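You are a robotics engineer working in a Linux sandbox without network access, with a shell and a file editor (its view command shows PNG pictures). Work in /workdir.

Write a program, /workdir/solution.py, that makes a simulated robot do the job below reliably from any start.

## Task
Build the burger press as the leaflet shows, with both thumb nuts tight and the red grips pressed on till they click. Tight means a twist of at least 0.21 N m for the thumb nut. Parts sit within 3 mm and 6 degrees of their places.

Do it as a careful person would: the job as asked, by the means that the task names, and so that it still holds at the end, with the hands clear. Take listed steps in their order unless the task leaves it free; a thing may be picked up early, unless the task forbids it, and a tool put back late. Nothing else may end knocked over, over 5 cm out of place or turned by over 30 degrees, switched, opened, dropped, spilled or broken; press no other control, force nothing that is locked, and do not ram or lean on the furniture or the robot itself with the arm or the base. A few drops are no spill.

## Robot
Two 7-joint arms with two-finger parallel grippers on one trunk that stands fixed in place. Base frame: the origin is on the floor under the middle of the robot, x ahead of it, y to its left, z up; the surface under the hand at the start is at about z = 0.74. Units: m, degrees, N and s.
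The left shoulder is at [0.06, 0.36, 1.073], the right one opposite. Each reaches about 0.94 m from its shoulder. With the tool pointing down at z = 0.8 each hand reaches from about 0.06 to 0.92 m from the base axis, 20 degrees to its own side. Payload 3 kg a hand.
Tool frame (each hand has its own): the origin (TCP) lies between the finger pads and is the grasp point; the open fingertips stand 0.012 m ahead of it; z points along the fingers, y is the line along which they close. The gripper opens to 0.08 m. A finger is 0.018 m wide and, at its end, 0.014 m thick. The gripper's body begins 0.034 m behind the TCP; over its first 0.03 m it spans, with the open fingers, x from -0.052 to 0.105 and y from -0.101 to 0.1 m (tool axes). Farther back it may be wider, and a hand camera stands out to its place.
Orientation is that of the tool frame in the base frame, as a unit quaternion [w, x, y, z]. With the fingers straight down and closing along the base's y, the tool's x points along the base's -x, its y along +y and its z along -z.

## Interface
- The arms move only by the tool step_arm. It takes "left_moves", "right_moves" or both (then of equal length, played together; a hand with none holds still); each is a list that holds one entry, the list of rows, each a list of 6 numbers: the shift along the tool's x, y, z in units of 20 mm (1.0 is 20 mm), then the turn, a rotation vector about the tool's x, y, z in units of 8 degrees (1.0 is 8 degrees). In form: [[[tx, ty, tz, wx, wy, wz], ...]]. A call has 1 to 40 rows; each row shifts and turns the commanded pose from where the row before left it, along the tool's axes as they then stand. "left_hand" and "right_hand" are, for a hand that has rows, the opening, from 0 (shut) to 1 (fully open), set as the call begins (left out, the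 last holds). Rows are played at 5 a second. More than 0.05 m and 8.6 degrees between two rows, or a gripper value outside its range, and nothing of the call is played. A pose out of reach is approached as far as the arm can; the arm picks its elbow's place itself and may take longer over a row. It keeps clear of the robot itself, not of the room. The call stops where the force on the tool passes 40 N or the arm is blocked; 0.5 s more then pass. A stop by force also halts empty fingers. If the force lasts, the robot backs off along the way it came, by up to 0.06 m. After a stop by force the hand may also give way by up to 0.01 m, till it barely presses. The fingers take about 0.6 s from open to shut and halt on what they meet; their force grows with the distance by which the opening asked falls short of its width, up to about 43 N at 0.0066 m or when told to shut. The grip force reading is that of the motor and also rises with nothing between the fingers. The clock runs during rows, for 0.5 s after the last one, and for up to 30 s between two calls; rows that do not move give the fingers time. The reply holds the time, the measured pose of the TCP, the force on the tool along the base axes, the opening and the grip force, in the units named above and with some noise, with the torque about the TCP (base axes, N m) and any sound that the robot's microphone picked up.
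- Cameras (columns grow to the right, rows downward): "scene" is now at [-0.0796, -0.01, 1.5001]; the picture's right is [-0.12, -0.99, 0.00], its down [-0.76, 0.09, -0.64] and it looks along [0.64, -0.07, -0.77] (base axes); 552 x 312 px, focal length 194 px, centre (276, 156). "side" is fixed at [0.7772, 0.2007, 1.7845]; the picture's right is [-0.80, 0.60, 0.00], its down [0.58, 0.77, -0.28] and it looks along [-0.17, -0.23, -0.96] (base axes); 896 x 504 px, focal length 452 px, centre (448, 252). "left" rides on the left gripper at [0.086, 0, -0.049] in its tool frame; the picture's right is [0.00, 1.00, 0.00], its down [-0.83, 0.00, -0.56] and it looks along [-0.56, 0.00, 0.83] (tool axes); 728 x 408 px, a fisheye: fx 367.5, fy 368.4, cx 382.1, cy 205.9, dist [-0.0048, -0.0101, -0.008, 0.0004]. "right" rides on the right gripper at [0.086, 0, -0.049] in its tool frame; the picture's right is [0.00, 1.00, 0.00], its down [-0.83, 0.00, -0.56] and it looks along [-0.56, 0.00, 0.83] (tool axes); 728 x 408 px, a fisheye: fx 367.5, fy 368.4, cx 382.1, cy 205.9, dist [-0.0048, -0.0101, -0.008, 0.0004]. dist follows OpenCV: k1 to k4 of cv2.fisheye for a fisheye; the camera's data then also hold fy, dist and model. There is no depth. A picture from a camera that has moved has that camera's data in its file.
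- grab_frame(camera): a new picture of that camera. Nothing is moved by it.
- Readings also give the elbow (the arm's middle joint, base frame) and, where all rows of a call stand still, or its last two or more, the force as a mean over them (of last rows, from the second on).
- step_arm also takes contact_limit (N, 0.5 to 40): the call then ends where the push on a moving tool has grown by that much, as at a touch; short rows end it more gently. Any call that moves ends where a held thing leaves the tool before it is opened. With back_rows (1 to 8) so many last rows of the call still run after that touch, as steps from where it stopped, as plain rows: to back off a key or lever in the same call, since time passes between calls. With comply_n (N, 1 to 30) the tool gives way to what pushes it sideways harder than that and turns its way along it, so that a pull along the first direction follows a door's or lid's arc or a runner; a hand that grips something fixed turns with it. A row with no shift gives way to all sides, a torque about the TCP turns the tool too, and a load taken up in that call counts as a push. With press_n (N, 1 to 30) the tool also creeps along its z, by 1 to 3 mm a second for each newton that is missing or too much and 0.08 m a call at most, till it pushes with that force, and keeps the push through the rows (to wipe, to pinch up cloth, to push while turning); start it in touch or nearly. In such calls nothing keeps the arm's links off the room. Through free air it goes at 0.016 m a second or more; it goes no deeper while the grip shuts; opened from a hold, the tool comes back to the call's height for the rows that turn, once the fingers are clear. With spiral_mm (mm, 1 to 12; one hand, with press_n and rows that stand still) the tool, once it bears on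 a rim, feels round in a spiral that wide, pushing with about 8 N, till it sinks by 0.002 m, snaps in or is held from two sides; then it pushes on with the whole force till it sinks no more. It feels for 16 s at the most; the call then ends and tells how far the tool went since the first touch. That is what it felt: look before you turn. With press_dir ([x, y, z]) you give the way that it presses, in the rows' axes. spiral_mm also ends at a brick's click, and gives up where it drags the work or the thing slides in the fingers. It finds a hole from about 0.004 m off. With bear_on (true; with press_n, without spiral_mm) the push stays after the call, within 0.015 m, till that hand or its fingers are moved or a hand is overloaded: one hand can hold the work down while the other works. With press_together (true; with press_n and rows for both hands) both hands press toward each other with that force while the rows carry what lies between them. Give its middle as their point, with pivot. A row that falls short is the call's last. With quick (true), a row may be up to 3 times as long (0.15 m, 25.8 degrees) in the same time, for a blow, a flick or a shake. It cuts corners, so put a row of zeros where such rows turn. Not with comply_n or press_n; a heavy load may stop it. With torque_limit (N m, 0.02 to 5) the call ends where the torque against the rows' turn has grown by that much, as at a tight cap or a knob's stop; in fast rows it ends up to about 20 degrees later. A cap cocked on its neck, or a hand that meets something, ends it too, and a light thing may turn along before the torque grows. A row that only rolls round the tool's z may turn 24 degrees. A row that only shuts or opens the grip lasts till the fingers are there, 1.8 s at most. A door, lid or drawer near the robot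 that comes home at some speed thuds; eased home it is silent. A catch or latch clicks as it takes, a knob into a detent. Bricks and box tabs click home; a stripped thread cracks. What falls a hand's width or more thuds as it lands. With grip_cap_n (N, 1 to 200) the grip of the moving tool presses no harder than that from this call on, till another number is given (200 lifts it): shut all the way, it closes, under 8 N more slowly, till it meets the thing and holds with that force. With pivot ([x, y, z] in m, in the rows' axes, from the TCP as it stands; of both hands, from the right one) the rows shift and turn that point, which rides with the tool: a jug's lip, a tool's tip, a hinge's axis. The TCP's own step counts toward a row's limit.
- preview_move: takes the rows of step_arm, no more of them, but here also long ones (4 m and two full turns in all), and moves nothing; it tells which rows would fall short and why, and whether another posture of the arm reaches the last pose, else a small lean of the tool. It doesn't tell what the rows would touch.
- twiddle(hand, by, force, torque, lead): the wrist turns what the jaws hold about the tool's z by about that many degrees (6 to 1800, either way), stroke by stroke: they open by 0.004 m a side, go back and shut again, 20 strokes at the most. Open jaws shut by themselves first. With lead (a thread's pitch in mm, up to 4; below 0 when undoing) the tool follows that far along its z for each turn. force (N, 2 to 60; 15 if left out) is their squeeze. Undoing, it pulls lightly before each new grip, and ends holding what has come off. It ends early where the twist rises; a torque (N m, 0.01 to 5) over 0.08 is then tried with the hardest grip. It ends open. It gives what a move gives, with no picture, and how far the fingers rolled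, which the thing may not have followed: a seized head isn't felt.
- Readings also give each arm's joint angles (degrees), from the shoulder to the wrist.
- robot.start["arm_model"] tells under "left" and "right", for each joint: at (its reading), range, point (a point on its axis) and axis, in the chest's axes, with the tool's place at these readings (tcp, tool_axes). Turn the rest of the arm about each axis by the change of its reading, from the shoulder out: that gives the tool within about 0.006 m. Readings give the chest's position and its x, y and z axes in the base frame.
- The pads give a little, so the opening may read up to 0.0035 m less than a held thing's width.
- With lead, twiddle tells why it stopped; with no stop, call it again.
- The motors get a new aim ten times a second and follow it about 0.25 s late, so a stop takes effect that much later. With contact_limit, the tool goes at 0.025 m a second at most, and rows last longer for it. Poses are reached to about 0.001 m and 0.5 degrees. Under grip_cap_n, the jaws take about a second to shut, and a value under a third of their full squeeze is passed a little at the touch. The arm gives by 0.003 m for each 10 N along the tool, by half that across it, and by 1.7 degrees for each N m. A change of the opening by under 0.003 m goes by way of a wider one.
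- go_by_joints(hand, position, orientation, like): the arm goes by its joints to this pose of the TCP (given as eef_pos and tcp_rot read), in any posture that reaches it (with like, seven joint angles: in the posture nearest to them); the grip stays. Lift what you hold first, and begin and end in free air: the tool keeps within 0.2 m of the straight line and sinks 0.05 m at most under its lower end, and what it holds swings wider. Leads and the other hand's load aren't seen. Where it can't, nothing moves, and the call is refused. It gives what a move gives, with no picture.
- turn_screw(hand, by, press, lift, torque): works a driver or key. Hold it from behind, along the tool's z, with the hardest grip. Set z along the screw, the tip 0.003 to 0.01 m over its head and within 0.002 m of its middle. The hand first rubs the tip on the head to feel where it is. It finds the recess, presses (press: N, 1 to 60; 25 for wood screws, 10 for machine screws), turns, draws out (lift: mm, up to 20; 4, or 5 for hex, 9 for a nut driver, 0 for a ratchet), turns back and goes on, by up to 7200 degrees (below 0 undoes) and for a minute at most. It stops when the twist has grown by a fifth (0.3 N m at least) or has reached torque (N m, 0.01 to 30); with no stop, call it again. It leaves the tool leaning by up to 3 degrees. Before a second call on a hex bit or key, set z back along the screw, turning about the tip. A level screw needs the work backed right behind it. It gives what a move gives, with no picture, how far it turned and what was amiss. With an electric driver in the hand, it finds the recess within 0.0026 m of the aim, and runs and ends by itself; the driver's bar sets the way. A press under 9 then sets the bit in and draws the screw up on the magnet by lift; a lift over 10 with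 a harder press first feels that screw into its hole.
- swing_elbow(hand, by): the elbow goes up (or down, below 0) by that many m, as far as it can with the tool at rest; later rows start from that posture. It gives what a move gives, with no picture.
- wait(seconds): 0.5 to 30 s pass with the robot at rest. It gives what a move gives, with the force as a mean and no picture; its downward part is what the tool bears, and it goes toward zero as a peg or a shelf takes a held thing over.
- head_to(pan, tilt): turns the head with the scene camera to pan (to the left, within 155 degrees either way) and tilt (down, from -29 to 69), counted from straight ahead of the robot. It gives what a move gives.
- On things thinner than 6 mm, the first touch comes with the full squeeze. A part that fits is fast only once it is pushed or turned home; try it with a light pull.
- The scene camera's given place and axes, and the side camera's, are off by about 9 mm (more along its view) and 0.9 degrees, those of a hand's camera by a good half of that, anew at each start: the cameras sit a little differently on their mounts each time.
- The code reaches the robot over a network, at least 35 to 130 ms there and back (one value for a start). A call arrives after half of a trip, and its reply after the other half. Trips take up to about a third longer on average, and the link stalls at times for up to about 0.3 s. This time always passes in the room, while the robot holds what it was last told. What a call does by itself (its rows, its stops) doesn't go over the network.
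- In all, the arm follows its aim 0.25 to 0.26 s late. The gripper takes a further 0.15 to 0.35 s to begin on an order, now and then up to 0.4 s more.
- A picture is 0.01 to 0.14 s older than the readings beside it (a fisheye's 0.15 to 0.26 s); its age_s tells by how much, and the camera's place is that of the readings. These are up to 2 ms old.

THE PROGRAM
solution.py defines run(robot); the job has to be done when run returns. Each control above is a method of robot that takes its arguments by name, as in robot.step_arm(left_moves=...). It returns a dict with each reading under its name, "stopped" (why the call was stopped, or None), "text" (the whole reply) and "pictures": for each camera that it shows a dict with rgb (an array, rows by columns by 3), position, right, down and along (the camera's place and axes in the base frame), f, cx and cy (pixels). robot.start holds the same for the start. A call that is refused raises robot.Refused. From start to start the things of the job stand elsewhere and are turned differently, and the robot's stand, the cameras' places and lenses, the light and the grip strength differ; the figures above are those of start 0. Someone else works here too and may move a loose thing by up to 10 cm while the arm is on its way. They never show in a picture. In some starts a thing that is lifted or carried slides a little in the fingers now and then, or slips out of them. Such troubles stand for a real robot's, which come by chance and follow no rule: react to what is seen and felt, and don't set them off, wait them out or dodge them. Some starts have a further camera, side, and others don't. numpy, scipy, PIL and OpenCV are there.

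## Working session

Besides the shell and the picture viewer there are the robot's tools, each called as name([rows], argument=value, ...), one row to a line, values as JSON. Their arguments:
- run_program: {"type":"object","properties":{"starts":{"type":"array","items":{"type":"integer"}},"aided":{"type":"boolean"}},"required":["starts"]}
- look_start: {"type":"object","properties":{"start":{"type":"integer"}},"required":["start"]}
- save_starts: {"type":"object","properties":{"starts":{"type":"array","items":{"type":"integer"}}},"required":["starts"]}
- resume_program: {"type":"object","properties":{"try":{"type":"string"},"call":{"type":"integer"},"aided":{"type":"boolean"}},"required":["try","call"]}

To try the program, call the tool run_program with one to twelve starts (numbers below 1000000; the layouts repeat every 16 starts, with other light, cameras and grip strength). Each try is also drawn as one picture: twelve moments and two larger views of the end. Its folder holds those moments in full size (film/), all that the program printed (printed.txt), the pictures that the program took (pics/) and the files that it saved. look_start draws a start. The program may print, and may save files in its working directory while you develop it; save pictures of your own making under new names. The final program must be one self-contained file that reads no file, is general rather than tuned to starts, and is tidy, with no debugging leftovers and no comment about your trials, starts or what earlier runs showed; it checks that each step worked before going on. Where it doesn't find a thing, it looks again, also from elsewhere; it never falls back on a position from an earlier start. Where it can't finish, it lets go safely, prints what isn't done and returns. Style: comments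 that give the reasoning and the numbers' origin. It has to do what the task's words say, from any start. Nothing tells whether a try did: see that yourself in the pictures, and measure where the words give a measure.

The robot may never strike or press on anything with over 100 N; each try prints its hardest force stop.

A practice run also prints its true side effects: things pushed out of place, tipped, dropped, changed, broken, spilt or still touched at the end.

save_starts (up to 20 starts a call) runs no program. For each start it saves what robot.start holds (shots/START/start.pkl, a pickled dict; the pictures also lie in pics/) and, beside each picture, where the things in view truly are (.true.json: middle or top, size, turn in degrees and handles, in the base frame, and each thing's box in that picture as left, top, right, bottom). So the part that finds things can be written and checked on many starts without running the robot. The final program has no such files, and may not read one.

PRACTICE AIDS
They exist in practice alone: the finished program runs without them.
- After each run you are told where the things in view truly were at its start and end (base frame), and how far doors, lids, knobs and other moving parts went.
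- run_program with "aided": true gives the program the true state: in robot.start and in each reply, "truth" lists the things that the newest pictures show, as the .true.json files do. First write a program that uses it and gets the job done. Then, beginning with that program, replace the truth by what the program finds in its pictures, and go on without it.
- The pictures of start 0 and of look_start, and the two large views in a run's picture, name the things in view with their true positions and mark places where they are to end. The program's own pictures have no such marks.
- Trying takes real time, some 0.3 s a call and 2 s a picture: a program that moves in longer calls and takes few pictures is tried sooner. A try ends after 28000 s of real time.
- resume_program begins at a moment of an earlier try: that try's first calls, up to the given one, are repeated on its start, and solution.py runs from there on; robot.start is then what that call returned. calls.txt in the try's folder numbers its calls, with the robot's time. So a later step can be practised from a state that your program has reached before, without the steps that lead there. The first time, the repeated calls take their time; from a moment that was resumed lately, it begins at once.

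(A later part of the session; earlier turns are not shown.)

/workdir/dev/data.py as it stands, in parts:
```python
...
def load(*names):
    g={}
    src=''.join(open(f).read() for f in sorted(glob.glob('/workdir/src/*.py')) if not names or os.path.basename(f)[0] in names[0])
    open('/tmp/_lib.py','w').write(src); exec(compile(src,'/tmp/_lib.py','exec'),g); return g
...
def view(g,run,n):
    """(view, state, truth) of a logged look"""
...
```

```bash
cd /workdir; cat dev/hook.py dev/data.py dev/sum.sh dev/lg.sh dev/all.sh; ls dev runs
```

```text
# ======== DEV HOOK
import pickle, time, os, sys, traceback
np.set_printoptions(suppress=True, linewidth=250, precision=4)
_LOG = open('log.txt', 'w'); _N = [0]; _V = [0]; _JOB = []
def log(*a): print(*a, file=_LOG, flush=True)
def r1(x, k=1000): return np.round(np.asarray(x) * k, 1).tolist()
class _Robot:
    def __init__(s, r): s.r = r; s.start = r.start; s.Refused = r.Refused; s.truth = r.start.get('truth')
    def __getattr__(s, name):
        def f(**a):
            _N[0] += 1
            if name == 'twiddle' and DEV.get('skip'): raise _Skip()
            L = getattr(s.r, name)(**a)
            s.truth = L.get('truth', s.truth)
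            if name not in ('grab_frame', 'wait'):
                hs = [h for h in HANDS if h + '_moves' in a or a.get('hand') == h]; h = hs[0]
                extra = [l[:150] for l in L['text'].split('\n') if not l.startswith(('time_s', 'left_', 'right_', 'chest', 'head', 'stops so far', 'truth')) and 'joints allow' not in l]
                ex = ' | '.join(extra).replace('the force on the tool changed by as much as was asked; the commanded pose now lies on the row\'s line, as far along as t', 'TOUCH')
                log(f' #{_N[0]} {L["time_s"]} {h[0]}', len(a[h + '_moves'][0]) if name == 'step_arm' else name, {k: (round(v, 2) if isinstance(v, float) else v) for k, v in a.items() if 'moves' not in k and k not in ('press_dir', 'hand')} or '',
                    L[h + '_eef_pos'], 'F', L[h + '_ft_force'], 'w', L[h + '_grip_width'], 'j', [round(x) for x in L[h + '_joint angles'][3:]], ex[:260])
            return L
        return f
class _Skip(Exception): pass
def _wrap(cls, name, fn):
    old = getattr(cls, name)
    setattr(cls, name, lambda s, *a, **k: fn(old, s, *a, **k))
def _truth(job, t):
    T = job.arms['left'].robot.truth
    if not T: return ''
    K = {'press base':'base','mould disc':'disc','mould ring':'ring','plunger':'plunger','bridge bar':'bar','spacer tube':'tube','palm grip':'grip'}
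    c = [x for x in T if K.get(x['name']) == t.kind]
    if not c: return ''
    x = min(c, key=lambda x: np.linalg.norm(t.middle - x['centre'])); return f"ERR {r1(t.middle - x['centre'])} tilt {angle_between(t.axis, Z):.1f}/{x['tilt']}"
def _state(job):
    b = job.bench
    return dict(base=b.base.pose if b.base else None, built={tuple(s): t.pose for s, t in b.built.items()}, loose=[(t.kind, t.pose) for t in b.loose],
                arms={h: (a.mount, a.wood, a.load.kind if a.load else None, a.hold) for h, a in job.arms.items()}, tight=[tuple(s) for s in job.tight], surveys=job.surveys)
def _look(old, s, **k):
    v = old(s, **k); _V[0] += 1; v.n = _V[0]
    d = {x: y for x, y in v.__dict__.items() if x not in ('rgb', 'usable', 'classes')}; d['png'] = cv2.imencode('.png', v.rgb)[1]
    pickle.dump((d, _state(_JOB[0]) if _JOB[0].bench else None, s.robot.truth), open(f'v{v.n:03d}.pkl', 'wb'))
    return v
_wrap(Arm, 'look', _look)
def _glide(old, s, goal, *a, **k):
    r = old(s, goal, *a, **k); log('    miss', r1(s.pose[:3, 3] - goal[:3, 3]), r1(turn_between(goal, s.pose), 1)); return r
_wrap(Arm, 'glide', _glide)
def _loose(old, s, part, views):
    m = part.middle
    try: old(s, part, views)
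    finally: log(f'  LOOSE v{views[-1].n}', part.kind, 'moved', r1(part.middle - m), f'cred {credibility(part, views[-1:], neighbours(part, s.bench.things)):.2f}', _truth(s, part))
_wrap(Job, 'check_loose', _loose)
def _press(old, s, view, hiding=()):
    p = s.bench.base.pose
    try: old(s, view, hiding)
    finally: log(f'  PRESS v{view.n} moved', r1(s.bench.base.pose[:3, 3] - p[:3, 3]), r1(turn_between(p, s.bench.base.pose), 1), f'agr {agreement([s.bench.base], [view], [*s.bench.things, *hiding]):.2f}', _truth(s, s.bench.base))
_wrap(Job, 'check_press', _press)
def _hold(old, s, arm, view):
    h = arm.hold; e = Thing(arm.load.kind, np.linalg.inv(h)); r = old(s, arm, view); n = Thing(e.kind, np.linalg.inv(arm.hold))
    log(f'  HOLD v{view.n}', e.kind, 'SLID' if r else '', 'foot by', r1(n.pose[:3, 3] - e.pose[:3, 3]), r1(turn_between(e.pose, n.pose), 1), f'agr {agreement([arm.load], [view]):.2f}', _truth(s, arm.load)); return r
_wrap(Job, 'check_hold', _hold)
def _aim(old, s, arm, seat, spin):
    g = old(s, arm, seat, spin); log('  AIM off seat', r1(g[:3, 3] - s.bench.seat_pose(seat, seat.let_go)[:3, 3])); return g
_wrap(Job, 'aim', _aim)
def _lower(old, s, arm, seat, goal):
    n = _N[0]; r = old(s, arm, seat, goal); log('  LOWER', seat.kind, r, 'calls', _N[0] - n, 'off', r1(arm.load.pose[:3, 3] - goal[:3, 3])); return r
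_wrap(Job, 'lower', _lower)
def _mount(old, s, arm, seat, goal):
    t = arm.load
    try: old(s, arm, seat, goal)
    finally: log(f'  MOUNT v{_V[0]}', seat.kind, seat in s.bench.built, r1(t.pose[:3, 3] - s.bench.seat_pose(seat, seat.rest)[:3, 3]), f'agr {agreement([t], [_LASTV[0]], s.bench.press):.2f}', _truth(s, t))
_wrap(Job, 'mount', _mount)
_LASTV = [None]
def _look2(old, s, **k): _LASTV[0] = old(s, **k); return _LASTV[0]
_wrap(Arm, 'look', _look2)
def _next(old, s, seats):
    pickle.dump((_state(_JOB[0]), s.table.__dict__), open(f'state{_N[0]:04d}.pkl', 'wb'))
    t0 = time.time(); part, seat, p = old(s, seats)
    log(f'PLAN call {_N[0]}', part.kind, r1(part.middle, 100), seat.along if seat else 'RELAY', p.hand, f'cost {p.cost:.1f} {time.time() - t0:.1f}s', '' if p.hand is None else
        f'tilt {angle_between(-(p.start @ p.hold)[:3, 2], Z):.0f} pitch {np.degrees(np.arctan2(-p.hold[0, 2], -p.hold[2, 2])):.0f} at {r1(p.hold[:3, 3])} open {p.opening:.3f} goal {r1(p.goal[:3, 3], 100)}')
    return part, seat, p
_wrap(Bench, 'plan_next', _next)
def _stock(old, s, views):
    t0 = time.time(); old(s, views); log(f'STOCK v{views[-1].n} missing', s.missing(), f'{time.time() - t0:.0f}s', ' '.join(f'{t.kind[:2]}{t.middle[0]*100:.0f},{t.middle[1]*100:.0f}' + (f'/{angle_between(t.axis, Z):.0f}' if t.axis[2] < .9999 else '') for t in s.things if t not in s.built.values()))
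_wrap(Bench, 'take_stock', _stock)
def _tighten(old, s, seat):
    log(f'TIGHTEN call {_N[0]}'); pickle.dump((_state(s), s.bench.table.__dict__), open(f'state{_N[0]:04d}.pkl', 'wb'))
    if DEV.get('skip'): s.tight.add(seat)
    else: old(s, seat)
_wrap(Job, 'tighten', _tighten)
_ti = Trouble.__init__
def _tinit(s, m): log('TROUBLE', m); _ti(s, m)
Trouble.__init__ = _tinit
def _init(old, s, robot): old(s, robot); _JOB.append(s)
_wrap(Job, '__init__', _init)
def _first(old, s):
    if not DEV.get('state'): return old(s)
    st, tb = pickle.load(open(DEV['state'], 'rb')); t = Table.__new__(Table); t.__dict__ = tb; b = s.bench = Bench(t); _N[0] = int(DEV['state'][-8:-4])
    seats = {(x.kind, x.along): x for step in STEPS for x in step}
    b.base = Thing('base', st['base']); b.built = {seats[k[:2]]: Thing(k[0], p) for k, p in st['built'].items()}; b.loose = [Thing(*x) for x in st['loose']]
    for h, a in s.arms.items(): a.mount, a.wood = st['arms'][h][:2]
    s.tight = {seats[k[:2]] for k in st['tight']}; s.surveys = st['surveys']
_wrap(Job, 'first_survey', _first)
class _Stop(Exception): pass
_TR = [0]
def _empty(old, s):
    _TR[0] += 1
    if _TR[0] > DEV.get('troubles', 99): raise _Stop()
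    old(s)
_wrap(Job, 'empty_hands', _empty)
def _do(old, s, seats):
    if not s.left_to_do(seats): return True
    r = old(s, seats)
    if seats[0].kind == DEV.get('until'): raise _Stop()
    return r
_wrap(Job, 'do_step', _do)
_run = run
def run(robot):
    try: _run(_Robot(robot))
    except _Stop: print('dev stop')
    except Exception: log(traceback.format_exc()); print(traceback.format_exc()[-400:])
    log('END')
import pickle,glob,json,os,sys,time
def load(*names):
    g={}
    src=''.join(open(f).read() for f in sorted(glob.glob('/workdir/src/*.py')) if not names or os.path.basename(f)[0] in names[0])
    open('/tmp/_lib.py','w').write(src); exec(compile(src,'/tmp/_lib.py','exec'),g); return g
def folder(s): return glob.glob(f'/workdir/runs/0[01][09]_start{s}')[0]
def survey(g,s,cal=True):
    import numpy as np
    f=folder(s); V=[]
    m=pickle.load(open(f+'/mount2.pkl','rb')) if cal and os.path.exists(f+'/mount.pkl') else {h:np.zeros(6) for h in('left','right')}
    for i in range(7):
        for h in('left','right'):
            p=pickle.load(open(f'{f}/s{i}_{h}.pkl','rb')); V.append(g['View'](p,p['reading'],h,m[h]))
    return V,json.load(open(f+'/truth.json'))
KIND={'press base':'base','mould disc':'disc','mould ring':'ring','plunger':'plunger','bridge bar':'bar','spacer tube':'tube','palm grip':'grip'}
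def from_truth(g,t):
    k=KIND[t['name']]; import numpy as np
    R=g['turn']([0,0,1],t['yaw']); return g['Thing'](k,g['pose_of'](np.array(t['centre'])-R[:,2]*g['SHAPES'][k].height/2,R))
def overlay(g,view,things,zoom=3,box=None,others=None,size=None):
    import cv2,numpy as np
    if box is None:
        u=view.project(np.vstack([g['to_world'](t.pose,t.shape.corners) for t in things])); c=(u.min(0)+u.max(0))/2; r=(u.max(0)-u.min(0)).max()/2*1.25+3; box=(c[0]-r,c[1]-r,2*r,2*r)
    if size: zoom=size/box[2]
    W,H=int(round(box[2]*zoom)),int(round(box[3]*zoom))
    im=cv2.warpAffine(view.rgb,np.array([[zoom,0,-box[0]*zoom],[0,zoom,-box[1]*zoom]],float),(W,H),flags=cv2.INTER_CUBIC)
    for t in things:
        c=g['visible_contour']([t],view,others or things)
        for p in (view.project(c[:,:3])-box[:2])*zoom: cv2.circle(im,(int(p[0]*16),int(p[1]*16)),14,(255,0,255) if t.kind!='grip' else (0,255,0),-1,cv2.LINE_AA,4)
    return im[::-1,::-1]
def sheet(ims,cols,out='/workdir/view/a.png'):
    import numpy as np; from PIL import Image
    w=max(i.shape[1] for i in ims); h=max(i.shape[0] for i in ims); W=Image.new('RGB',(w*cols,h*((len(ims)+cols-1)//cols)))
    for k,i in enumerate(ims): W.paste(Image.fromarray(np.ascontiguousarray(i)),((k%cols)*w,(k//cols)*h))
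    W.save(out)
def old(g,f,h):
    import numpy as np
    M={'left':[.99,1.46,-1.28,-.39,.11,-.28],'right':[2.26,-2.94,1.81,.34,-.05,.58]}[h]; m=np.r_[np.array(M[:3])/1e3,np.radians(M[3:])]
    p=pickle.load(open('/workdir/runs/'+f+'.pkl','rb')); R=np.c_[p['right'],p['down'],p['along']]@g['CAMERA_ON_TOOL'][:3,:3].T
    return lambda w: g['View'](p,{h+'_eef_pos':p['position']-R@[.086,0,-.049],h+'_grip_width':w},h,m)
def view(g,run,n):
    """(view, state, truth) of a logged look"""
    import cv2
    d,st,tr=pickle.load(open(glob.glob(f'/workdir/runs/{run}')[0]+f'/v{n:03d}.pkl','rb'))
    v=g['View'].__new__(g['View']); d=dict(d); v.rgb=cv2.imdecode(d.pop('png'),1); v.__dict__.update(d)
    import numpy as np
    m=st['arms'][v.hand][0] if st else np.zeros(6); v.set_mount(m)
    if st and st['arms'][v.hand][1] is not None: g['classify'](v,st['arms'][v.hand][1])
    return v,st,tr
def bench(g,run,call=None,st=None):
    fs=sorted(glob.glob(f'/workdir/runs/{run}/state*.pkl')); f=fs[-1] if call is None else [x for x in fs if int(x[-8:-4])<=call][-1]
    s0,tb=pickle.load(open(f,'rb')); st=st or s0; t=g['Table'].__new__(g['Table']); t.__dict__=tb; t.bumps=getattr(t,"bumps",[]); b=g['Bench'](t); T=g['Thing']
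    seats={(x.kind,x.along):x for step in g['STEPS'] for x in step}
    b.base=T('base',st['base']); b.built={seats[k[:2]]:T(k[0],p) for k,p in st['built'].items()}; b.loose=[T(*x) for x in st['loose']]
    return b
def ready(g,s):
    V,T=survey(g,s,False); m,spots=pickle.load(open(folder(s)+'/cal.pkl','rb'))
    for v in V: v.set_mount(m[v.hand])
    for h in g['HANDS']:
        w=g['wood_tone']([v for v in V if v.hand==h])
        for v in V:
            if v.hand==h: g['classify'](v,w)
    return V,T,g['Table'](V,spots),m
#!/bin/bash
# short summary of logs: dev/sum.sh runs/013*
for d in "$@"; do python3 - $d <<'PY'
import sys,re
L=open(sys.argv[1]+'/log.txt').read().split('\n'); o=[]; n=0
for l in L:
    m=re.match(r' #(\d+)',l)
    if m: n=m[1]
    if l.startswith('PLAN'):
        p=l.split(); o.append(' '+p[3][:2]+('~' if 'RELAY' in l else ''))
    elif 'LOWER' in l:
        p=l.split(); o.append((p[4] if int(p[4])>4 else '')+('' if p[2]=='True' else 'F'))
    elif l.startswith('TROUBLE'): o.append(f' <#{n} {l[8:]}>')
    elif 'SLID' in l: o.append('s')
    elif l.startswith('STOCK') and '{}' not in l: o.append(' '+re.search('{.*}',l)[0])
    elif l.startswith('TIGHTEN'): o.append(' T')
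    elif l.startswith('Traceback'): o.append(' CRASH '+L[-4][:200])
print(sys.argv[1][5:],''.join(o))
PY
done
#!/bin/bash
# lg.sh run from to : log lines between two call numbers, shortened
awk -v a=$2 -v b=$3 '/^ #/{n=substr($1,2)+0} n>=a&&n<=b' /workdir/runs/$1/log.txt | sed -E "s/stopped in row ([0-9]+) \((left|right) hand\): the force on the tool changed.*/TOUCH\1/; s/; the commanded pose is now the measured one//; s/ j \[[^]]*\]//; s/contact_limit/cl/; s/[{}',:]//g; s/ [0-9]+\.[0-9] ([lr]) / \1 /; s/\b0\./\./g; s/ +/ /g" | awk '/^ miss/{printf " M%s",substr($0,6);next}{printf "\n%s",$0}END{print ""}' | cut -c1-${4:-190}
cd /workdir/dev; export OMP_NUM_THREADS=1 OPENBLAS_NUM_THREADS=1; (python3 $1 16 17 18 19 20 21 22 23 > /tmp/o1 2>&1 & sleep 1; python3 $1 24 25 26 27 28 29 30 31 >/tmp/o2 2>&1; wait; cat /tmp/o1 /tmp/o2)
dev:
all.sh
all11.sh
ba.py
ba2.py
build.sh
data.py
e1.py
e2.py
e3.py
e4.py
e5.py
e6.py
e7.py
e8.py
hook.py
kin.py
lg.sh
lib0.py
lib1.py
m2.py
m3.py
mont.py
prep.py
sum.sh
t1.py
t10.py
t11.py
t12.py
t13.py
t14.py
t15.py
t16.py
t17.py
t18.py
t19.py
t2.py
t20.py
t21.py
t3.py
t4.py
t5.py
t6.py
t7.py
t8.py
t9.py
u1.py
u10.py
u11.py
u12.py
u2.py
u3.py
u4.py
u5.py
u6.py
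u7.py
u8.py
u9.py
vis.py

runs:
002_start0
003_start0
004_start0
004_start1
004_start2
004_start3
005_start1
006_start1
007_start1
008_start1
009_start16
009_start17
009_start18
009_start19
009_start20
009_start21
009_start22
009_start23
010_start24
010_start25
010_start26
010_start27
010_start28
010_start29
010_start30
010_start31
012_start33
012_start39
013_start48
013_start49
013_start50
013_start51
013_start52
013_start53
013_start54
013_start55
```

```bash
cd /workdir; dev/sum.sh runs/013*; grep -n "PLAN.* bar" runs/013_start54/log.txt runs/013_start48/log.txt | cut -c1-220
```

```text
013_start48  di di diFFF <#98 the disc won't go into its place>s di <#142 the disc slipped out of the fingers> di6 ri ri <#222 the ring slipped out of the fingers> ri ri pl pl pl tu tu ba6 nu nu <#454 the nut slipped out of the fingers>
013_start49  di di di ri <#105 the ring hasn't stayed in its place> ri ri <#158 the ring isn't where it was> {'ring': 1} {'ring': 1} {'ring': 1} ri <#248 no ring is to be seen> ri~ <#277 the right hand met something on its way down>
013_start50  di di <#55 the disc slipped out of the fingers> <#56 the left arm was stopped on its way> {'disc': 1} {'disc': 1} {'disc': 1} dis6 <#145 no disc is to be seen> {'disc': 1} {'disc': 1} {'disc': 1} <#216 no disc is to be seen> {'disc': 1} {'disc': 1} {'disc': 1} <#284 no disc is to be seen>
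013_start51  di6 di6 di ri ri ris pl pl pl tu tu5 ba <#282 the base isn't where it was> CRASH KeyError: 'bar' CRASH KeyError: 'bar'
013_start52  di6 di <#52 the disc isn't where it was> di8 di <#115 the disc slipped out of the fingers> diF15F <#178 the base isn't where it was> di8 ri9 ri ri9F9F9F <#341 the ring won't go into its place>
013_start53  di di di6 ri ri ri pl pl pl tu <#231 the tube slipped out of the fingers> tu tu ba~ ba <#323 the base isn't where it was> CRASH KeyError: 'bar' CRASH KeyError: 'bar'
013_start54  di di di ri ri ris pl pl pl tu tu5 ba <#267 the right hand met something on its way down> ba <#297 the right hand met something on its way down> ba~ ba <#342 the right hand met something on its way down> ba10 nu6 nu T T grs grs grs
013_start55  di di di ri ri ri pl pl pl tu tu ba~ ba <#283 the base isn't where it was> CRASH KeyError: 'bar' CRASH KeyError: 'bar'
runs/013_start54/log.txt:332:PLAN call 261 bar [76.8, -22.0, 75.6] 0.0 right cost 8.0 8.0s tilt 8 pitch 8 at [-15.0, 0.0, 15.0] open 0.050 goal [58.9, -22.0, 83.9]
runs/013_start54/log.txt:353:PLAN call 292 bar [76.8, -22.0, 75.6] 0.0 right cost 8.3 7.5s tilt 16 pitch 16 at [0.0, 0.0, 16.5] open 0.042 goal [58.8, -22.0, 83.9]
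runs/013_start54/log.txt:373:PLAN call 322 bar [76.8, -22.0, 75.6] RELAY right cost 15.9 6.0s tilt 10 pitch -0 at [-54.0, 0.0, 19.3] open 0.042 goal [76.8, -28.0, 75.0]
runs/013_start54/log.txt:389:PLAN call 336 bar [76.9, -27.9, 75.6] 0.0 right cost 7.8 6.4s tilt 0 pitch -0 at [0.0, 0.0, 13.7] open 0.050 goal [58.8, -22.0, 83.9]
runs/013_start54/log.txt:410:PLAN call 367 bar [76.9, -28.0, 75.6] 0.0 right cost 10.2 6.7s tilt 24 pitch 24 at [0.0, 0.0, 16.5] open 0.050 goal [58.8, -22.0, 83.9]
runs/013_start48/log.txt:460:PLAN call 398 bar [76.3, -7.8, 75.6] 0.0 right cost 7.0 0.3s tilt 0 pitch -0 at [0.0, 0.0, 13.7] open 0.050 goal [49.2, -1.4, 83.5]
```

View /workdir/start0/pics/000_side.png

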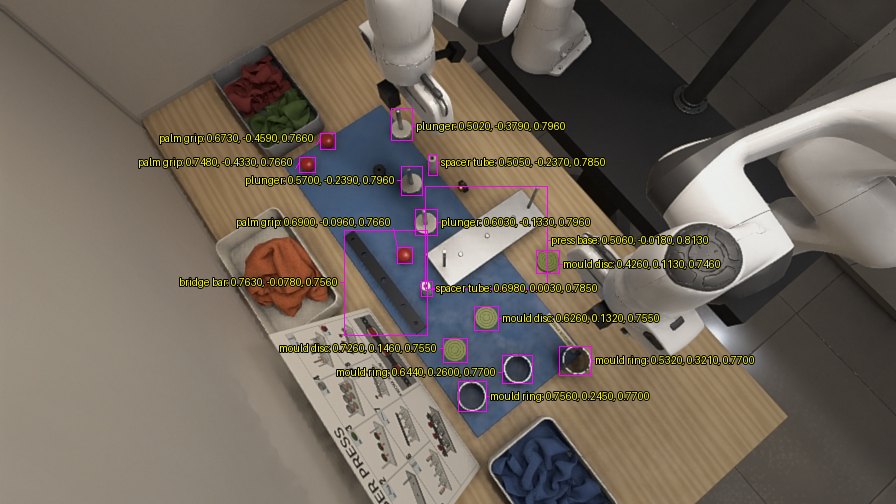

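```bash
cd /workdir; dev/lg.sh 013_start54 367 470 170; echo; dev/lg.sh 013_start48 398 425 170
```

```text
 #367 l 19 left_hand 1 right_hand 1 [.4213 .5012 1.0772] F [-.2 .5 .8] w .0795 
STOCK v106 missing 1s ba59-22 gr58-49 gr48-40 gr49-52 nu70-2 nu71-24 ba77-28
PLAN call 367 bar [76.9 -28.0 75.6] .0 right cost 10.2 6.7s tilt 24 pitch 24 at [.0 .0 16.5] open .050 goal [58.8 -22.0 83.9]
 #368 r 15 right_hand .62 [.7678 -.2589 .9107] F [.1 -.6 -.7] w .0498 
 #369 r 20 cl 6 [.7697 -.2611 .8144] F [.4 -.7 .2] w .0498  M [.9 -1.0 2.2] [.1 -.2 -.0]
 LOOSE v107 bar moved [-.9 1.2 .0] cred .59 ERR [-.6 .8 .0] tilt .0/0
 #372 r 11 cl 6 [.7678 -.2783 .7665] F [-.2 -1.2 -.5] w .0498  M [-.6 .9 -.0] [.1 -.3 -.0]
 LOOSE v108 bar moved [-.0 .0 .0] cred .58 ERR [-.6 .8 .0] tilt .0/0
 #375 r 2 right_hand .0 [.7677 -.2784 .7666] F [.0 1.1 .7] w .0299 
 #376 r 10 [.7675 -.2784 .9142] F [.3 .2 -3.0] w .0299 
 #377 r 5 [.5872 -.2197 .9171] F [1.0 .5 -3.3] w .0299 
 HOLD v109 bar foot by [.2 1.1 -.0] [-.1 -.0 -.1] agr .72 ERR [-.5 .4 -.3] tilt .3/0
 PRESS v109 moved [-.5 .0 -.0] [.0 -.0 -.6] agr .49 ERR [-.3 -.4 .5] tilt .0/0
 AIM off seat [.0 .0 .0]
 #380 r 2 cl 6 [.5889 -.22 .9093] F [.5 -.5 -2.9] w .0299  M [.7 -.6 -.2] [.4 .1 -.3]
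 #381 r 1 cl 6 [.5886 -.2186 .9052] F [.7 .2 -2.8] w .0299  M [.4 .8 .7] [-.2 .0 -.1]
 #382 r 1 cl 6 [.588 -.2197 .9] F [-.1 -.5 -3.6] w .0299  M [-.2 -.3 -.5] [-.2 .1 .1]
 #383 r 16 cl 6 [.588 -.2191 .8674] F [-.3 .4 -3.3] w .0299 TOUCH13 M [.0 .6 14.9] [.2 -.1 .1]
 #384 r 5 cl 6 [.588 -.2191 .8675] F [-.5 1.1 -3.3] w .0299 stopped in row 3 (right hand) TOUCH M [.0 .0 15.0] [-.0 .0 .0]
 #385 r 2 press_n 10 spiral_mm 4 [.588 -.2177 .8616] F [1.6 -.7 -2.5] w .0299 the right tool went since the first touch [-.0001 .0014 -.0059] | stopped in row 2 (right ha
 #386 r 4 cl 6 [.588 -.2178 .8616] F [1.0 -.2 -2.6] w .0299 stopped in row 2 (right hand) TOUCH M [.0 -.1 9.1] [-.0 .0 .0]
 #387 r 4 cl 10 [.588 -.2179 .8616] F [.1 .3 -1.8] w .0299 stopped in row 3 (right hand) TOUCH M [.0 -.1 9.1] [-.0 .0 .0]
 #388 r 2 press_n 10 spiral_mm 4 [.5881 -.2188 .8554] F [-1.5 .3 -2.2] w .0299 the right tool went since the first touch [.0002 -.0011 -.0061] | stopped in row 2 (right h
 #389 r 1 cl 15 [.5883 -.2183 .8555] F [-3.0 -3.5 5.3] w .0299  M [.2 .5 3.0] [.2 -.0 -.1]
 LOWER bar True calls 10 off [.1 1.0 -.0]
 #390 r 2 right_hand .49 [.5881 -.2185 .8556] F [.3 .3 -.4] w .039 
 #391 r 5 [.5883 -.1996 .894] F [.4 -.2 -.4] w .039 
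 PRESS v110 moved [.2 .3 -.0] [-.0 -.0 .4] agr .43 ERR [-.2 -.1 .5] tilt .0/0
 MOUNT v110 bar True [-.1 .1 .0] agr .76 ERR [-.2 .0 -.0] tilt .0/0
PLAN call 393 nut [70.1 -2.1 75.9] .125 right cost 2.1 2.8s tilt 0 pitch -0 at [.0 .0 16.0] open .051 goal [58.8 -9.5 85.9]
 #394 r 2 [.5881 -.1997 .9107] F [-.7 -.3 .0] w .039 
 #395 r 5 right_hand .64 [.7016 -.0211 .9098] F [-.1 .0 .4] w .0508 
 #396 r 19 cl 6 [.7012 -.0213 .8166] F [.1 .1 .0] w .0508  M [.5 -.3 .6] [.0 -.3 -.1]
 LOOSE v111 nut moved [.2 .6 .0] cred .64 
 #399 r 11 cl 6 [.7012 -.0201 .766] F [.1 .2 -.5] w .0508  M [.2 .4 .0] [.0 -.3 -.1]
 LOOSE v112 nut moved [-.3 .3 .0] cred .62 
 #402 r 2 right_hand .0 [.7013 -.0202 .7661] F [-.2 .5 .8] w .0314 
 #403 r 10 [.7005 -.0195 .9154] F [.1 .2 .4] w .0314 
 #404 r 4 [.5881 -.0949 .9162] F [-.5 .4 -.8] w .0314 
 HOLD v113 nut foot by [-1.4 .4 -.0] [-.0 .0 .0] agr .62 
 PRESS v113 moved [1.3 .4 -.0] [-.0 .0 .7] agr .55 ERR [1.2 .3 .5] tilt .0/0
 AIM off seat [.0 .0 .0]
 #407 r 2 cl 6 [.5881 -.0959 .9099] F [-.7 -.3 .6] w .0314  M [.0 .1 .6] [-.2 .1 .1]
 #408 r 2 cl 6 [.588 -.0963 .904] F [-1.1 -.2 -.3] w .0314  M [-.1 -.3 -.3] [.3 -.4 .1]
 #409 r 1 cl 6 [.5881 -.096 .8995] F [-.9 .4 -.6] w .0314  M [.0 -.0 -.8] [-.2 .1 -.4]
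 #410 r 10 cl 6 [.5881 -.0948 .8949] F [-.4 3.0 -1.8] w .0314 stopped in row 4 (right hand) TOUCH M [.0 1.2 22.6] [-.1 -.1 .0]
 #411 r 2 press_n 10 spiral_mm 4 [.5854 -.0938 .8743] F [-3.0 .3 .4] w .0312 the right tool went since the first touch [-.0027 .0004 .0] | stopped in row 2 (right hand) i
 #412 r 1 cl 6 [.5855 -.0938 .8743] F [-3.2 1.2 1.1] w .0312 stopped in row 1 (right hand) TOUCH M [.1 .0 2.0] [.1 .1 .0]
 LOWER nut True calls 6 off [-2.7 2.1 -1.0]
 #413 r 2 right_hand .5 [.5864 -.094 .8743] F [.0 -.7 .0] w .0402 
 #414 r 5 [.5865 -.0943 .9189] F [.0 -.7 -1.3] w .0402 
 PRESS v114 moved [-2.0 .3 .0] [.0 .0 .5] agr .54 ERR [.2 -.4 .5] tilt .0/0
 MOUNT v114 nut True [.1 .0 8.0] agr .58 
PLAN call 416 nut [70.6 -24.2 75.9] -.125 right cost 2.2 2.0s tilt 8 pitch 8 at [.0 .0 16.0] open .051 goal [59.0 -34.4 85.9]
 #417 r 5 right_hand .64 [.7112 -.2391 .9108] F [-.2 .7 .4] w .051 
 #418 r 20 cl 6 [.7098 -.2355 .8147] F [.5 .1 -.8] w .051  M [-.9 1.5 -.8] [-.1 -.3 .2]
 LOOSE v115 nut moved [-.6 1.1 .0] cred .61 
 #421 r 10 cl 6 [.7052 -.2405 .7667] F [.4 -.4 -.4] w .051  M [-.5 .7 .7] [.2 .2 -.3]
 LOOSE v116 nut moved [-.0 .1 .0] cred .57 
 #424 r 2 right_hand .0 [.7053 -.2407 .7668] F [-.3 -.4 .9] w .0311 
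 #425 r 10 [.7054 -.2409 .9161] F [.5 -.2 -.2] w .0311 
 #426 r 5 [.5882 -.3429 .9186] F [-.3 -.9 -.4] w .0311 
 HOLD v117 nut foot by [-1.2 .4 -.0] [.0 .0 .0] agr .52 
 PRESS v117 moved [-.5 .7 -.0] [-.0 -.0 -.5] agr .53 ERR [-.3 .2 .5] tilt .0/0
 AIM off seat [.0 .0 .0]
 #429 r 2 cl 6 [.5893 -.3449 .9096] F [-.2 .1 -.9] w .0311  M [1.1 .1 -.4] [-.2 .1 .2]
 #430 r 1 cl 6 [.5878 -.3455 .9047] F [1.1 -.8 -.4] w .0311  M [-.4 -.5 -.3] [-.0 .0 -.4]
 #431 r 1 cl 6 [.5882 -.3448 .9008] F [.4 .8 -.4] w .0311  M [.0 .2 -.2] [-.2 .1 .2]
 #432 r 10 cl 6 [.5882 -.3444 .8751] F [1.5 1.1 -.4] w .0311 TOUCH10 M [.0 .4 2.1] [.0 .0 .0]
 LOWER nut True calls 4 off [.0 .5 -.9]
 #433 r 2 right_hand .5 [.5886 -.3457 .8752] F [.3 .5 -.6] w .0401 
 #434 r 5 [.5888 -.339 .9187] F [.1 -.2 .5] w .0401 
 PRESS v118 moved [-.4 -.2 -.0] [-.0 -.0 .3] agr .54 ERR [-.7 1.0 .5] tilt .0/0
 MOUNT v118 nut True [-.3 -.5 8.0] agr .53 
TIGHTEN call 436
TIGHTEN call 436
PLAN call 436 grip [58.1 -48.7 76.6] .078 right cost 2.0 2.5s tilt 0 pitch -0 at [.0 .0 25.0] open .056 goal [58.5 -14.1 86.1]
 #437 r 10 right_hand .7 [.5817 -.4878 .9092] F [-.1 .5 -.5] w .0563 
 #438 r 17 cl 6 [.5821 -.4875 .8247] F [.0 .0 .4] w .0563  M [.8 -.1 -.3] [-.1 -.2 .0]
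 LOOSE v119 grip moved [.1 .9 -.0] cred .68 ERR [.4 .4 .0] tilt .0/0
 #441 r 10 cl 6 [.5823 -.4861 .7741] F [1.5 .7 1.5] w .0563  M [.9 .5 -.9] [-.1 .1 -.0]
 LOOSE v120 grip moved [-.1 .3 .0] cred .65 ERR [.3 .7 .0] tilt .0/0
 #444 r 1 cl 6 [.5811 -.4859 .7753] F [.3 .4 -.7] w .0563  M [-.2 .4 .3] [-.1 .1 -.0]
 #445 r 2 right_hand .0 [.5811 -.4859 .7754] F [-.5 .3 .7] w .0348 
 #446 r 10 [.5809 -.4861 .9241] F [.4 .5 .1] w .0348 
 #447 r 9 [.5856 -.1411 .924] F [-.4 -1.2 -.3] w .0348 
 HOLD v121 grip SLID foot by [2.1 .6 -2.7] [.0 -1.0 .0] agr .62 ERR [-.4 -1.7 3.1] tilt .8/0
 PRESS v121 moved [.3 -1.0 -.0] [.0 .0 -.2] agr .50 ERR [-.3 -.0 .5] tilt .0/0
 #450 r 2 [.5864 -.1414 .9212] F [.0 -.7 -.4] w .0348 
 AIM off seat [-.4 -1.7 .0]
 #451 r 3 cl 6 [.5868 -.141 .9074] F [-.3 .4 .7] w .0348  M [.2 .7 .5] [-.2 -.1 .0]
 #452 r 2 cl 6 [.5868 -.142 .9009] F [1.1 .2 -.7] w .0348  M [.2 -.3 -1.0] [-.1 .0 .0]
 #453 r 1 cl 6 [.5869 -.1422 .8985] F [.8 -.1 -.1] w .0348  M [.3 -.5 .6] [-.1 .0 .0]
 #454 r 6 cl 6 [.587 -.1422 .8865] F [.1 -.1 -.2] w .0348 heard snap | stopped in row 6 (right hand) TOUCH M [.1 .0 5.9] [.1 -.3 .0]
 LOWER grip True calls 4 off [.4 -.3 2.9]
 #455 r 2 right_hand .55 [.5863 -.1423 .8861] F [.6 -.2 .2] w .0437 
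 #456 r 5 [.5868 -.1414 .9315] F [-.3 .0 .5] w .0437 
 PRESS v122 moved [-.4 -.1 -.0] [.0 .0 -.2] agr .52 ERR [-.8 -.1 .5] tilt .0/0
 MOUNT v122 grip True [.0 -.9 .0] agr .51 ERR [-.4 .1 -.0] tilt .0/0
PLAN call 458 grip [48.6 -51.9 75.6] -.078 right cost 2.1 1.5s tilt 8 pitch 8 at [.0 .0 25.0] open .056 goal [58.7 -29.8 86.1]
 #459 r 9 right_hand .7 [.4933 -.5174 .9222] F [-.6 .6 -.2] w .0558 
 #460 r 22 cl 6 [.4936 -.5154 .8155] F [.3 -.3 -.4] w .0558  M [.7 1.1 1.0] [.1 -.1 -.1]
 LOOSE v123 grip moved [.3 1.0 .0] cred .54 ERR [.5 .5 .0] tilt .0/0
 #463 r 11 cl 6 [.4863 -.5174 .7648] F [.1 .0 -.4] w .0558  M [-.2 .1 -.2] [-.2 .5 -.1]
 LOOSE v124 grip moved [-.2 .2 .0] cred .46 ERR [.3 .7 .0] tilt .0/0
 #466 r 2 right_hand .0 [.4862 -.5175 .7647] F [.3 .5 -.5] w .0343 
 #467 r 12 [.4856 -.5179 .9359] F [-.4 .4 -.8] w .0343 
 #468 r 8 [.5867 -.2987 .9354] F [-.4 .8 .3] w .0343 
 HOLD v125 grip SLID foot by [1.8 .4 -2.4] [-.0 -1.8 -.0] agr .63 ERR [-1.0 -1.3 2.3] tilt 1.5/0
 PRESS v125 moved [.2 .6 -.0] [-.0 -.0 .2] agr .45 ERR [-.6 .6 .5] tilt .0/0


 #399 r 2 [.37 -.0102 .9152] F [.0 1.1 -.2] w .0271 
 #400 r 9 right_hand .62 [.762 -.0774 .9135] F [.4 .2 -.5] w .0502 
 #401 r 20 cl 6 [.7615 -.0781 .8132] F [-.5 -.2 .0] w .0502  M [-1.2 -.3 -.5] [.1 .2 -.1]
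 LOOSE v112 bar moved [.4 .4 -.0] cred .67 ERR [.0 .6 -.0] tilt .0/0
 #404 r 10 cl 6 [.7628 -.0776 .7632] F [.4 .0 -.5] w .0502  M [-.2 -.2 -.5] [.1 .2 -.2]
 LOOSE v113 bar moved [-.1 .1 -.0] cred .67 ERR [-.0 .7 -.0] tilt .0/0
 #407 r 2 right_hand .0 [.7633 -.0781 .7638] F [-.3 -.5 .7] w .0299 
 #408 r 11 [.7633 -.0775 .9172] F [.1 .3 -3.0] w .0299 
 #409 r 13 [.4866 -.0139 .9253] F [.6 -1.2 -2.6] w .0299 
 HOLD v114 bar foot by [.4 .1 -.0] [.0 .0 .3] agr .80 ERR [.5 .7 .3] tilt 3.7/3
 PRESS v114 moved [-.7 -.6 -.0] [.0 -.0 .3] agr .52 ERR [-2.1 .3 -.7] tilt 3.8/3
 AIM off seat [.0 .0 .0]
 #412 r 5 cl 6 [.4868 -.0128 .902] F [-1.0 -.6 -2.3] w .0299  M [-.1 1.5 -.2] [-.3 .1 -.1]
 #413 r 2 cl 6 [.4868 -.0152 .8966] F [.3 -.5 -2.1] w .0299  M [-.5 -.9 -.6] [.3 .1 .0]
 #414 r 1 cl 6 [.488 -.0134 .8935] F [-.3 .8 -1.7] w .0299  M [.5 1.0 .3] [-.2 -.5 .0]
 #415 r 17 cl 6 [.4886 -.0135 .8916] F [.9 -.8 -2.2] w .0299 stopped in row 3 (right hand) TOUCH M [-2.5 .4 46.2] [.0 .3 -.1]
 #416 r 2 press_n 10 spiral_mm 4 [.4937 -.0153 .8613] F [-.2 -.3 -2.8] w .0299 the right tool went since the first touch [.0052 -.0017 -.0303] | stopped in row 2 (right h
 #417 r 6 cl 6 [.4942 -.0147 .8498] F [.0 -.4 -2.5] w .0299 stopped in row 6 (right hand) TOUCH M [-.5 .8 4.2] [-.0 -.1 .0]
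 LOWER bar True calls 6 off [3.8 .2 1.5]
 #418 r 2 right_hand .49 [.4943 -.0146 .8499] F [.8 -.6 -.5] w .039 
 #419 r 5 [.4925 -.0149 .8932] F [-.1 .6 .5] w .039 
 PRESS v115 moved [-.7 .3 -.0] [-.0 .0 -.0] agr .51 ERR [-2.8 .6 -.7] tilt 3.8/3
 MOUNT v115 bar True [1.7 -.3 .1] agr .79 ERR [-1.0 .6 -1.1] tilt 3.8/3
PLAN call 421 nut [61.4 -31.4 75.9] -.125 right cost 1.8 1.6s tilt 0 pitch -0 at [.0 .0 16.0] open .051 goal [36.5 -.9 84.7]
 #422 r 2 [.4924 -.0151 .9148] F [-.2 .2 .0] w .039 
 #423 r 10 right_hand .64 [.614 -.3132 .9124] F [.1 .4 -.1] w .0509 
 #424 r 20 cl 6 [.6129 -.3145 .8179] F [.3 .5 -.1] w .0509  M [-1.1 -.6 1.9] [-.0 -.0 .0]
 LOOSE v116 nut moved [.2 .3 .0] cred .63 
```

```bash
cd /workdir; for r in "48 142" "48 222" "48 454" "50 55" "52 115" "53 231"; do set -- $r; echo "== $1"; dev/lg.sh 013_start$1 $(($2-1)) $2 150 | grep -E "^ #"; grep -A400 " #$2 " runs/013_start$1/log.txt | grep -m3 -E "STOCK|LOOSE|PLAN" | cut -c1-200; done
```

```text
== 48
 #141 l 2 left_hand .0 [.5331 .1525 .7644] F [.6 .4 -.8] w .052 
 #142 l 10 [.5325 .1523 .8664] F [.1 -.9 1.5] w .0 stopped in row 9 (left hand) the held thing left the tool
STOCK v59 missing {} 2s ba51,-2/1 ba76,-8 gr69,-10 gr75,-43 gr67,-46 pl50,-38 pl57,-24 pl60,-13 tu70,0 tu51,-24 nu61,-31 nu47,-16/91 ri64,26 ri53,32 ri76,25 di53,15
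PLAN call 167 disc [53.3, 15.3, 75.5] 0.078 left cost 3.5 2.0s tilt 0 pitch -0 at [0.0, 0.0, 15.0] open 0.072 goal [58.5, -1.9, 76.7]
  LOOSE v60 disc moved [0.8, -0.2, 0.0] cred 0.80 ERR [0.2, 0.4, 0.1] tilt 0.0/0
== 48
 #221 l 2 left_hand .0 [.6446 .2602 .788] F [-1.3 .5 -.3] w .0586 
 #222 l 11 [.6445 .2594 .8866] F [-.9 .8 1.1] w .0001 stopped in row 9 (left hand) the held thing left the tool
STOCK v83 missing {} 3s ba49,-2/3 ba76,-8 gr69,-10 gr75,-43 gr67,-46 pl50,-38 pl57,-24 pl60,-13 tu70,0 tu51,-24 nu61,-31 nu47,-16/89 ri76,25 ri65,26
PLAN call 247 ring [75.5, 24.5, 77.0] 0.0 left cost 2.1 3.4s tilt 0 pitch -0 at [0.0, 0.0, 38.0] open 0.079 goal [49.7, -1.5, 76.5]
  LOOSE v84 ring moved [0.4, 0.5, -0.0] cred 0.62 ERR [-0.1, 0.8, -0.0] tilt 0.0/0
== 48
 #453 l 2 left_hand .0 [.4641 -.1594 .761] F [-.1 .2 -.4] w .0312 
 #454 l 11 [.465 -.1577 .8932] F [-.2 .3 .6] w .0002 stopped in row 11 (left hand) the held thing left the tool
== 50
 #54 r 11 [.5364 .0063 .9187] F [.3 .9 -.8] w .052 
 #55 r 8 [.6374 -.2712 .9176] F [-.2 .0 .2] w .042 heard thud
STOCK v34 missing {'disc': 1} 3s ba64,-27 ba82,-27 di80,-0 gr85,-57 gr77,-67 gr52,-44 pl52,-58 pl76,-59 pl67,-56 tu73,-32 tu51,-17/89 nu52,-22 nu88,-29 ri68,-5 ri80,10 ri70,9
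STOCK v48 missing {'disc': 1} 3s ba64,-27 ba82,-27 di80,-0 gr85,-57 gr77,-67 gr52,-44 pl52,-58 pl76,-59 pl67,-56 tu73,-32 tu51,-17/89 nu52,-22 nu88,-29 ri68,-5 ri80,10 ri70,9
STOCK v62 missing {'disc': 1} 4s ba64,-27 ba82,-27 di80,-0 gr85,-57 gr77,-67 gr52,-44 pl52,-58 pl76,-59 pl67,-56 tu73,-32 tu51,-17/89 nu52,-22 nu88,-29 ri68,-5 ri80,10 ri70,9
== 52
 #114 l 10 [.8018 .2051 .9148] F [.5 1.1 -1.2] w .0513 
 #115 l 11 [.668 .031 .9198] F [-1.8 -1.9 -.1] w .0 heard thud | stopped in row 7 (left hand) the held thing left the tool
STOCK v54 missing {} 2s ba51,-17/2 ba82,-17 gr71,-54 gr62,-50 gr60,-56 pl85,-49 pl68,-40 pl83,-40 tu71,-14 tu63,28/90 nu60,-33 nu77,-26 ri71,14 ri61,11 ri79,11 di78,18
PLAN call 139 disc [77.8, 18.1, 75.5] 0.0 left cost 4.7 1.6s tilt 0 pitch -0 at [0.0, 0.0, 16.5] open 0.072 goal [51.3, -16.7, 76.3]
  LOOSE v55 disc moved [0.2, -0.3, -0.0] cred 0.74 ERR [-0.2, 0.3, 0.1] tilt 0.0/0
== 53
 #230 r 11 [.4906 .0083 .9653] F [.3 -.8 -.5] w .0194 
 #231 r 8 [.557 -.2059 .9668] F [.4 -2.2 -.6] w .0002 heard thud | stopped in row 7 (right hand) the held thing left the tool
STOCK v66 missing {} 3s ba59,-17 ba77,-17 gr62,-51 gr67,-45 gr76,-56 tu70,-28 nu48,-20 nu68,-22 tu51,-5
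PLAN call 255 tube [51.1, -5.4, 78.5] -0.125 right cost 2.4 8.8s tilt 0 pitch -0 at [0.0, 0.0, 68.0] open 0.040 goal [58.8, -29.5, 78.5]
  LOOSE v67 tube moved [-0.1, 0.2, -0.0] cred 0.54 ERR [0.5, 1.0, -0.0] tilt 0.0/0
```

```bash
cd /workdir; ls view | head -40; cat runs/013_start50/printed.txt | head; python3 - <<'E'
import sys; sys.path.insert(0,'dev')
import data,json
g=data.load()
v,st,tr=data.view(g,'013_start50',60); print(json.dumps(tr[0])[:600])
E
```

```text
a.png
b.png
leaf.png
side_a.png
side_b.png
side_c.png
Looking the table over again: the disc slipped out of the fingers.
Looking the table over again: no disc is to be seen.
Looking the table over again: no disc is to be seen.
Looking the table over again: no disc is to be seen.
dev stop
{"name": "press base", "centre": [0.638, -0.27, 0.815], "size": [0.29, 0.1, 0.131], "yaw": -90.0, "tilt": 0, "foot_top_z": [0.75, 0.881]}
```

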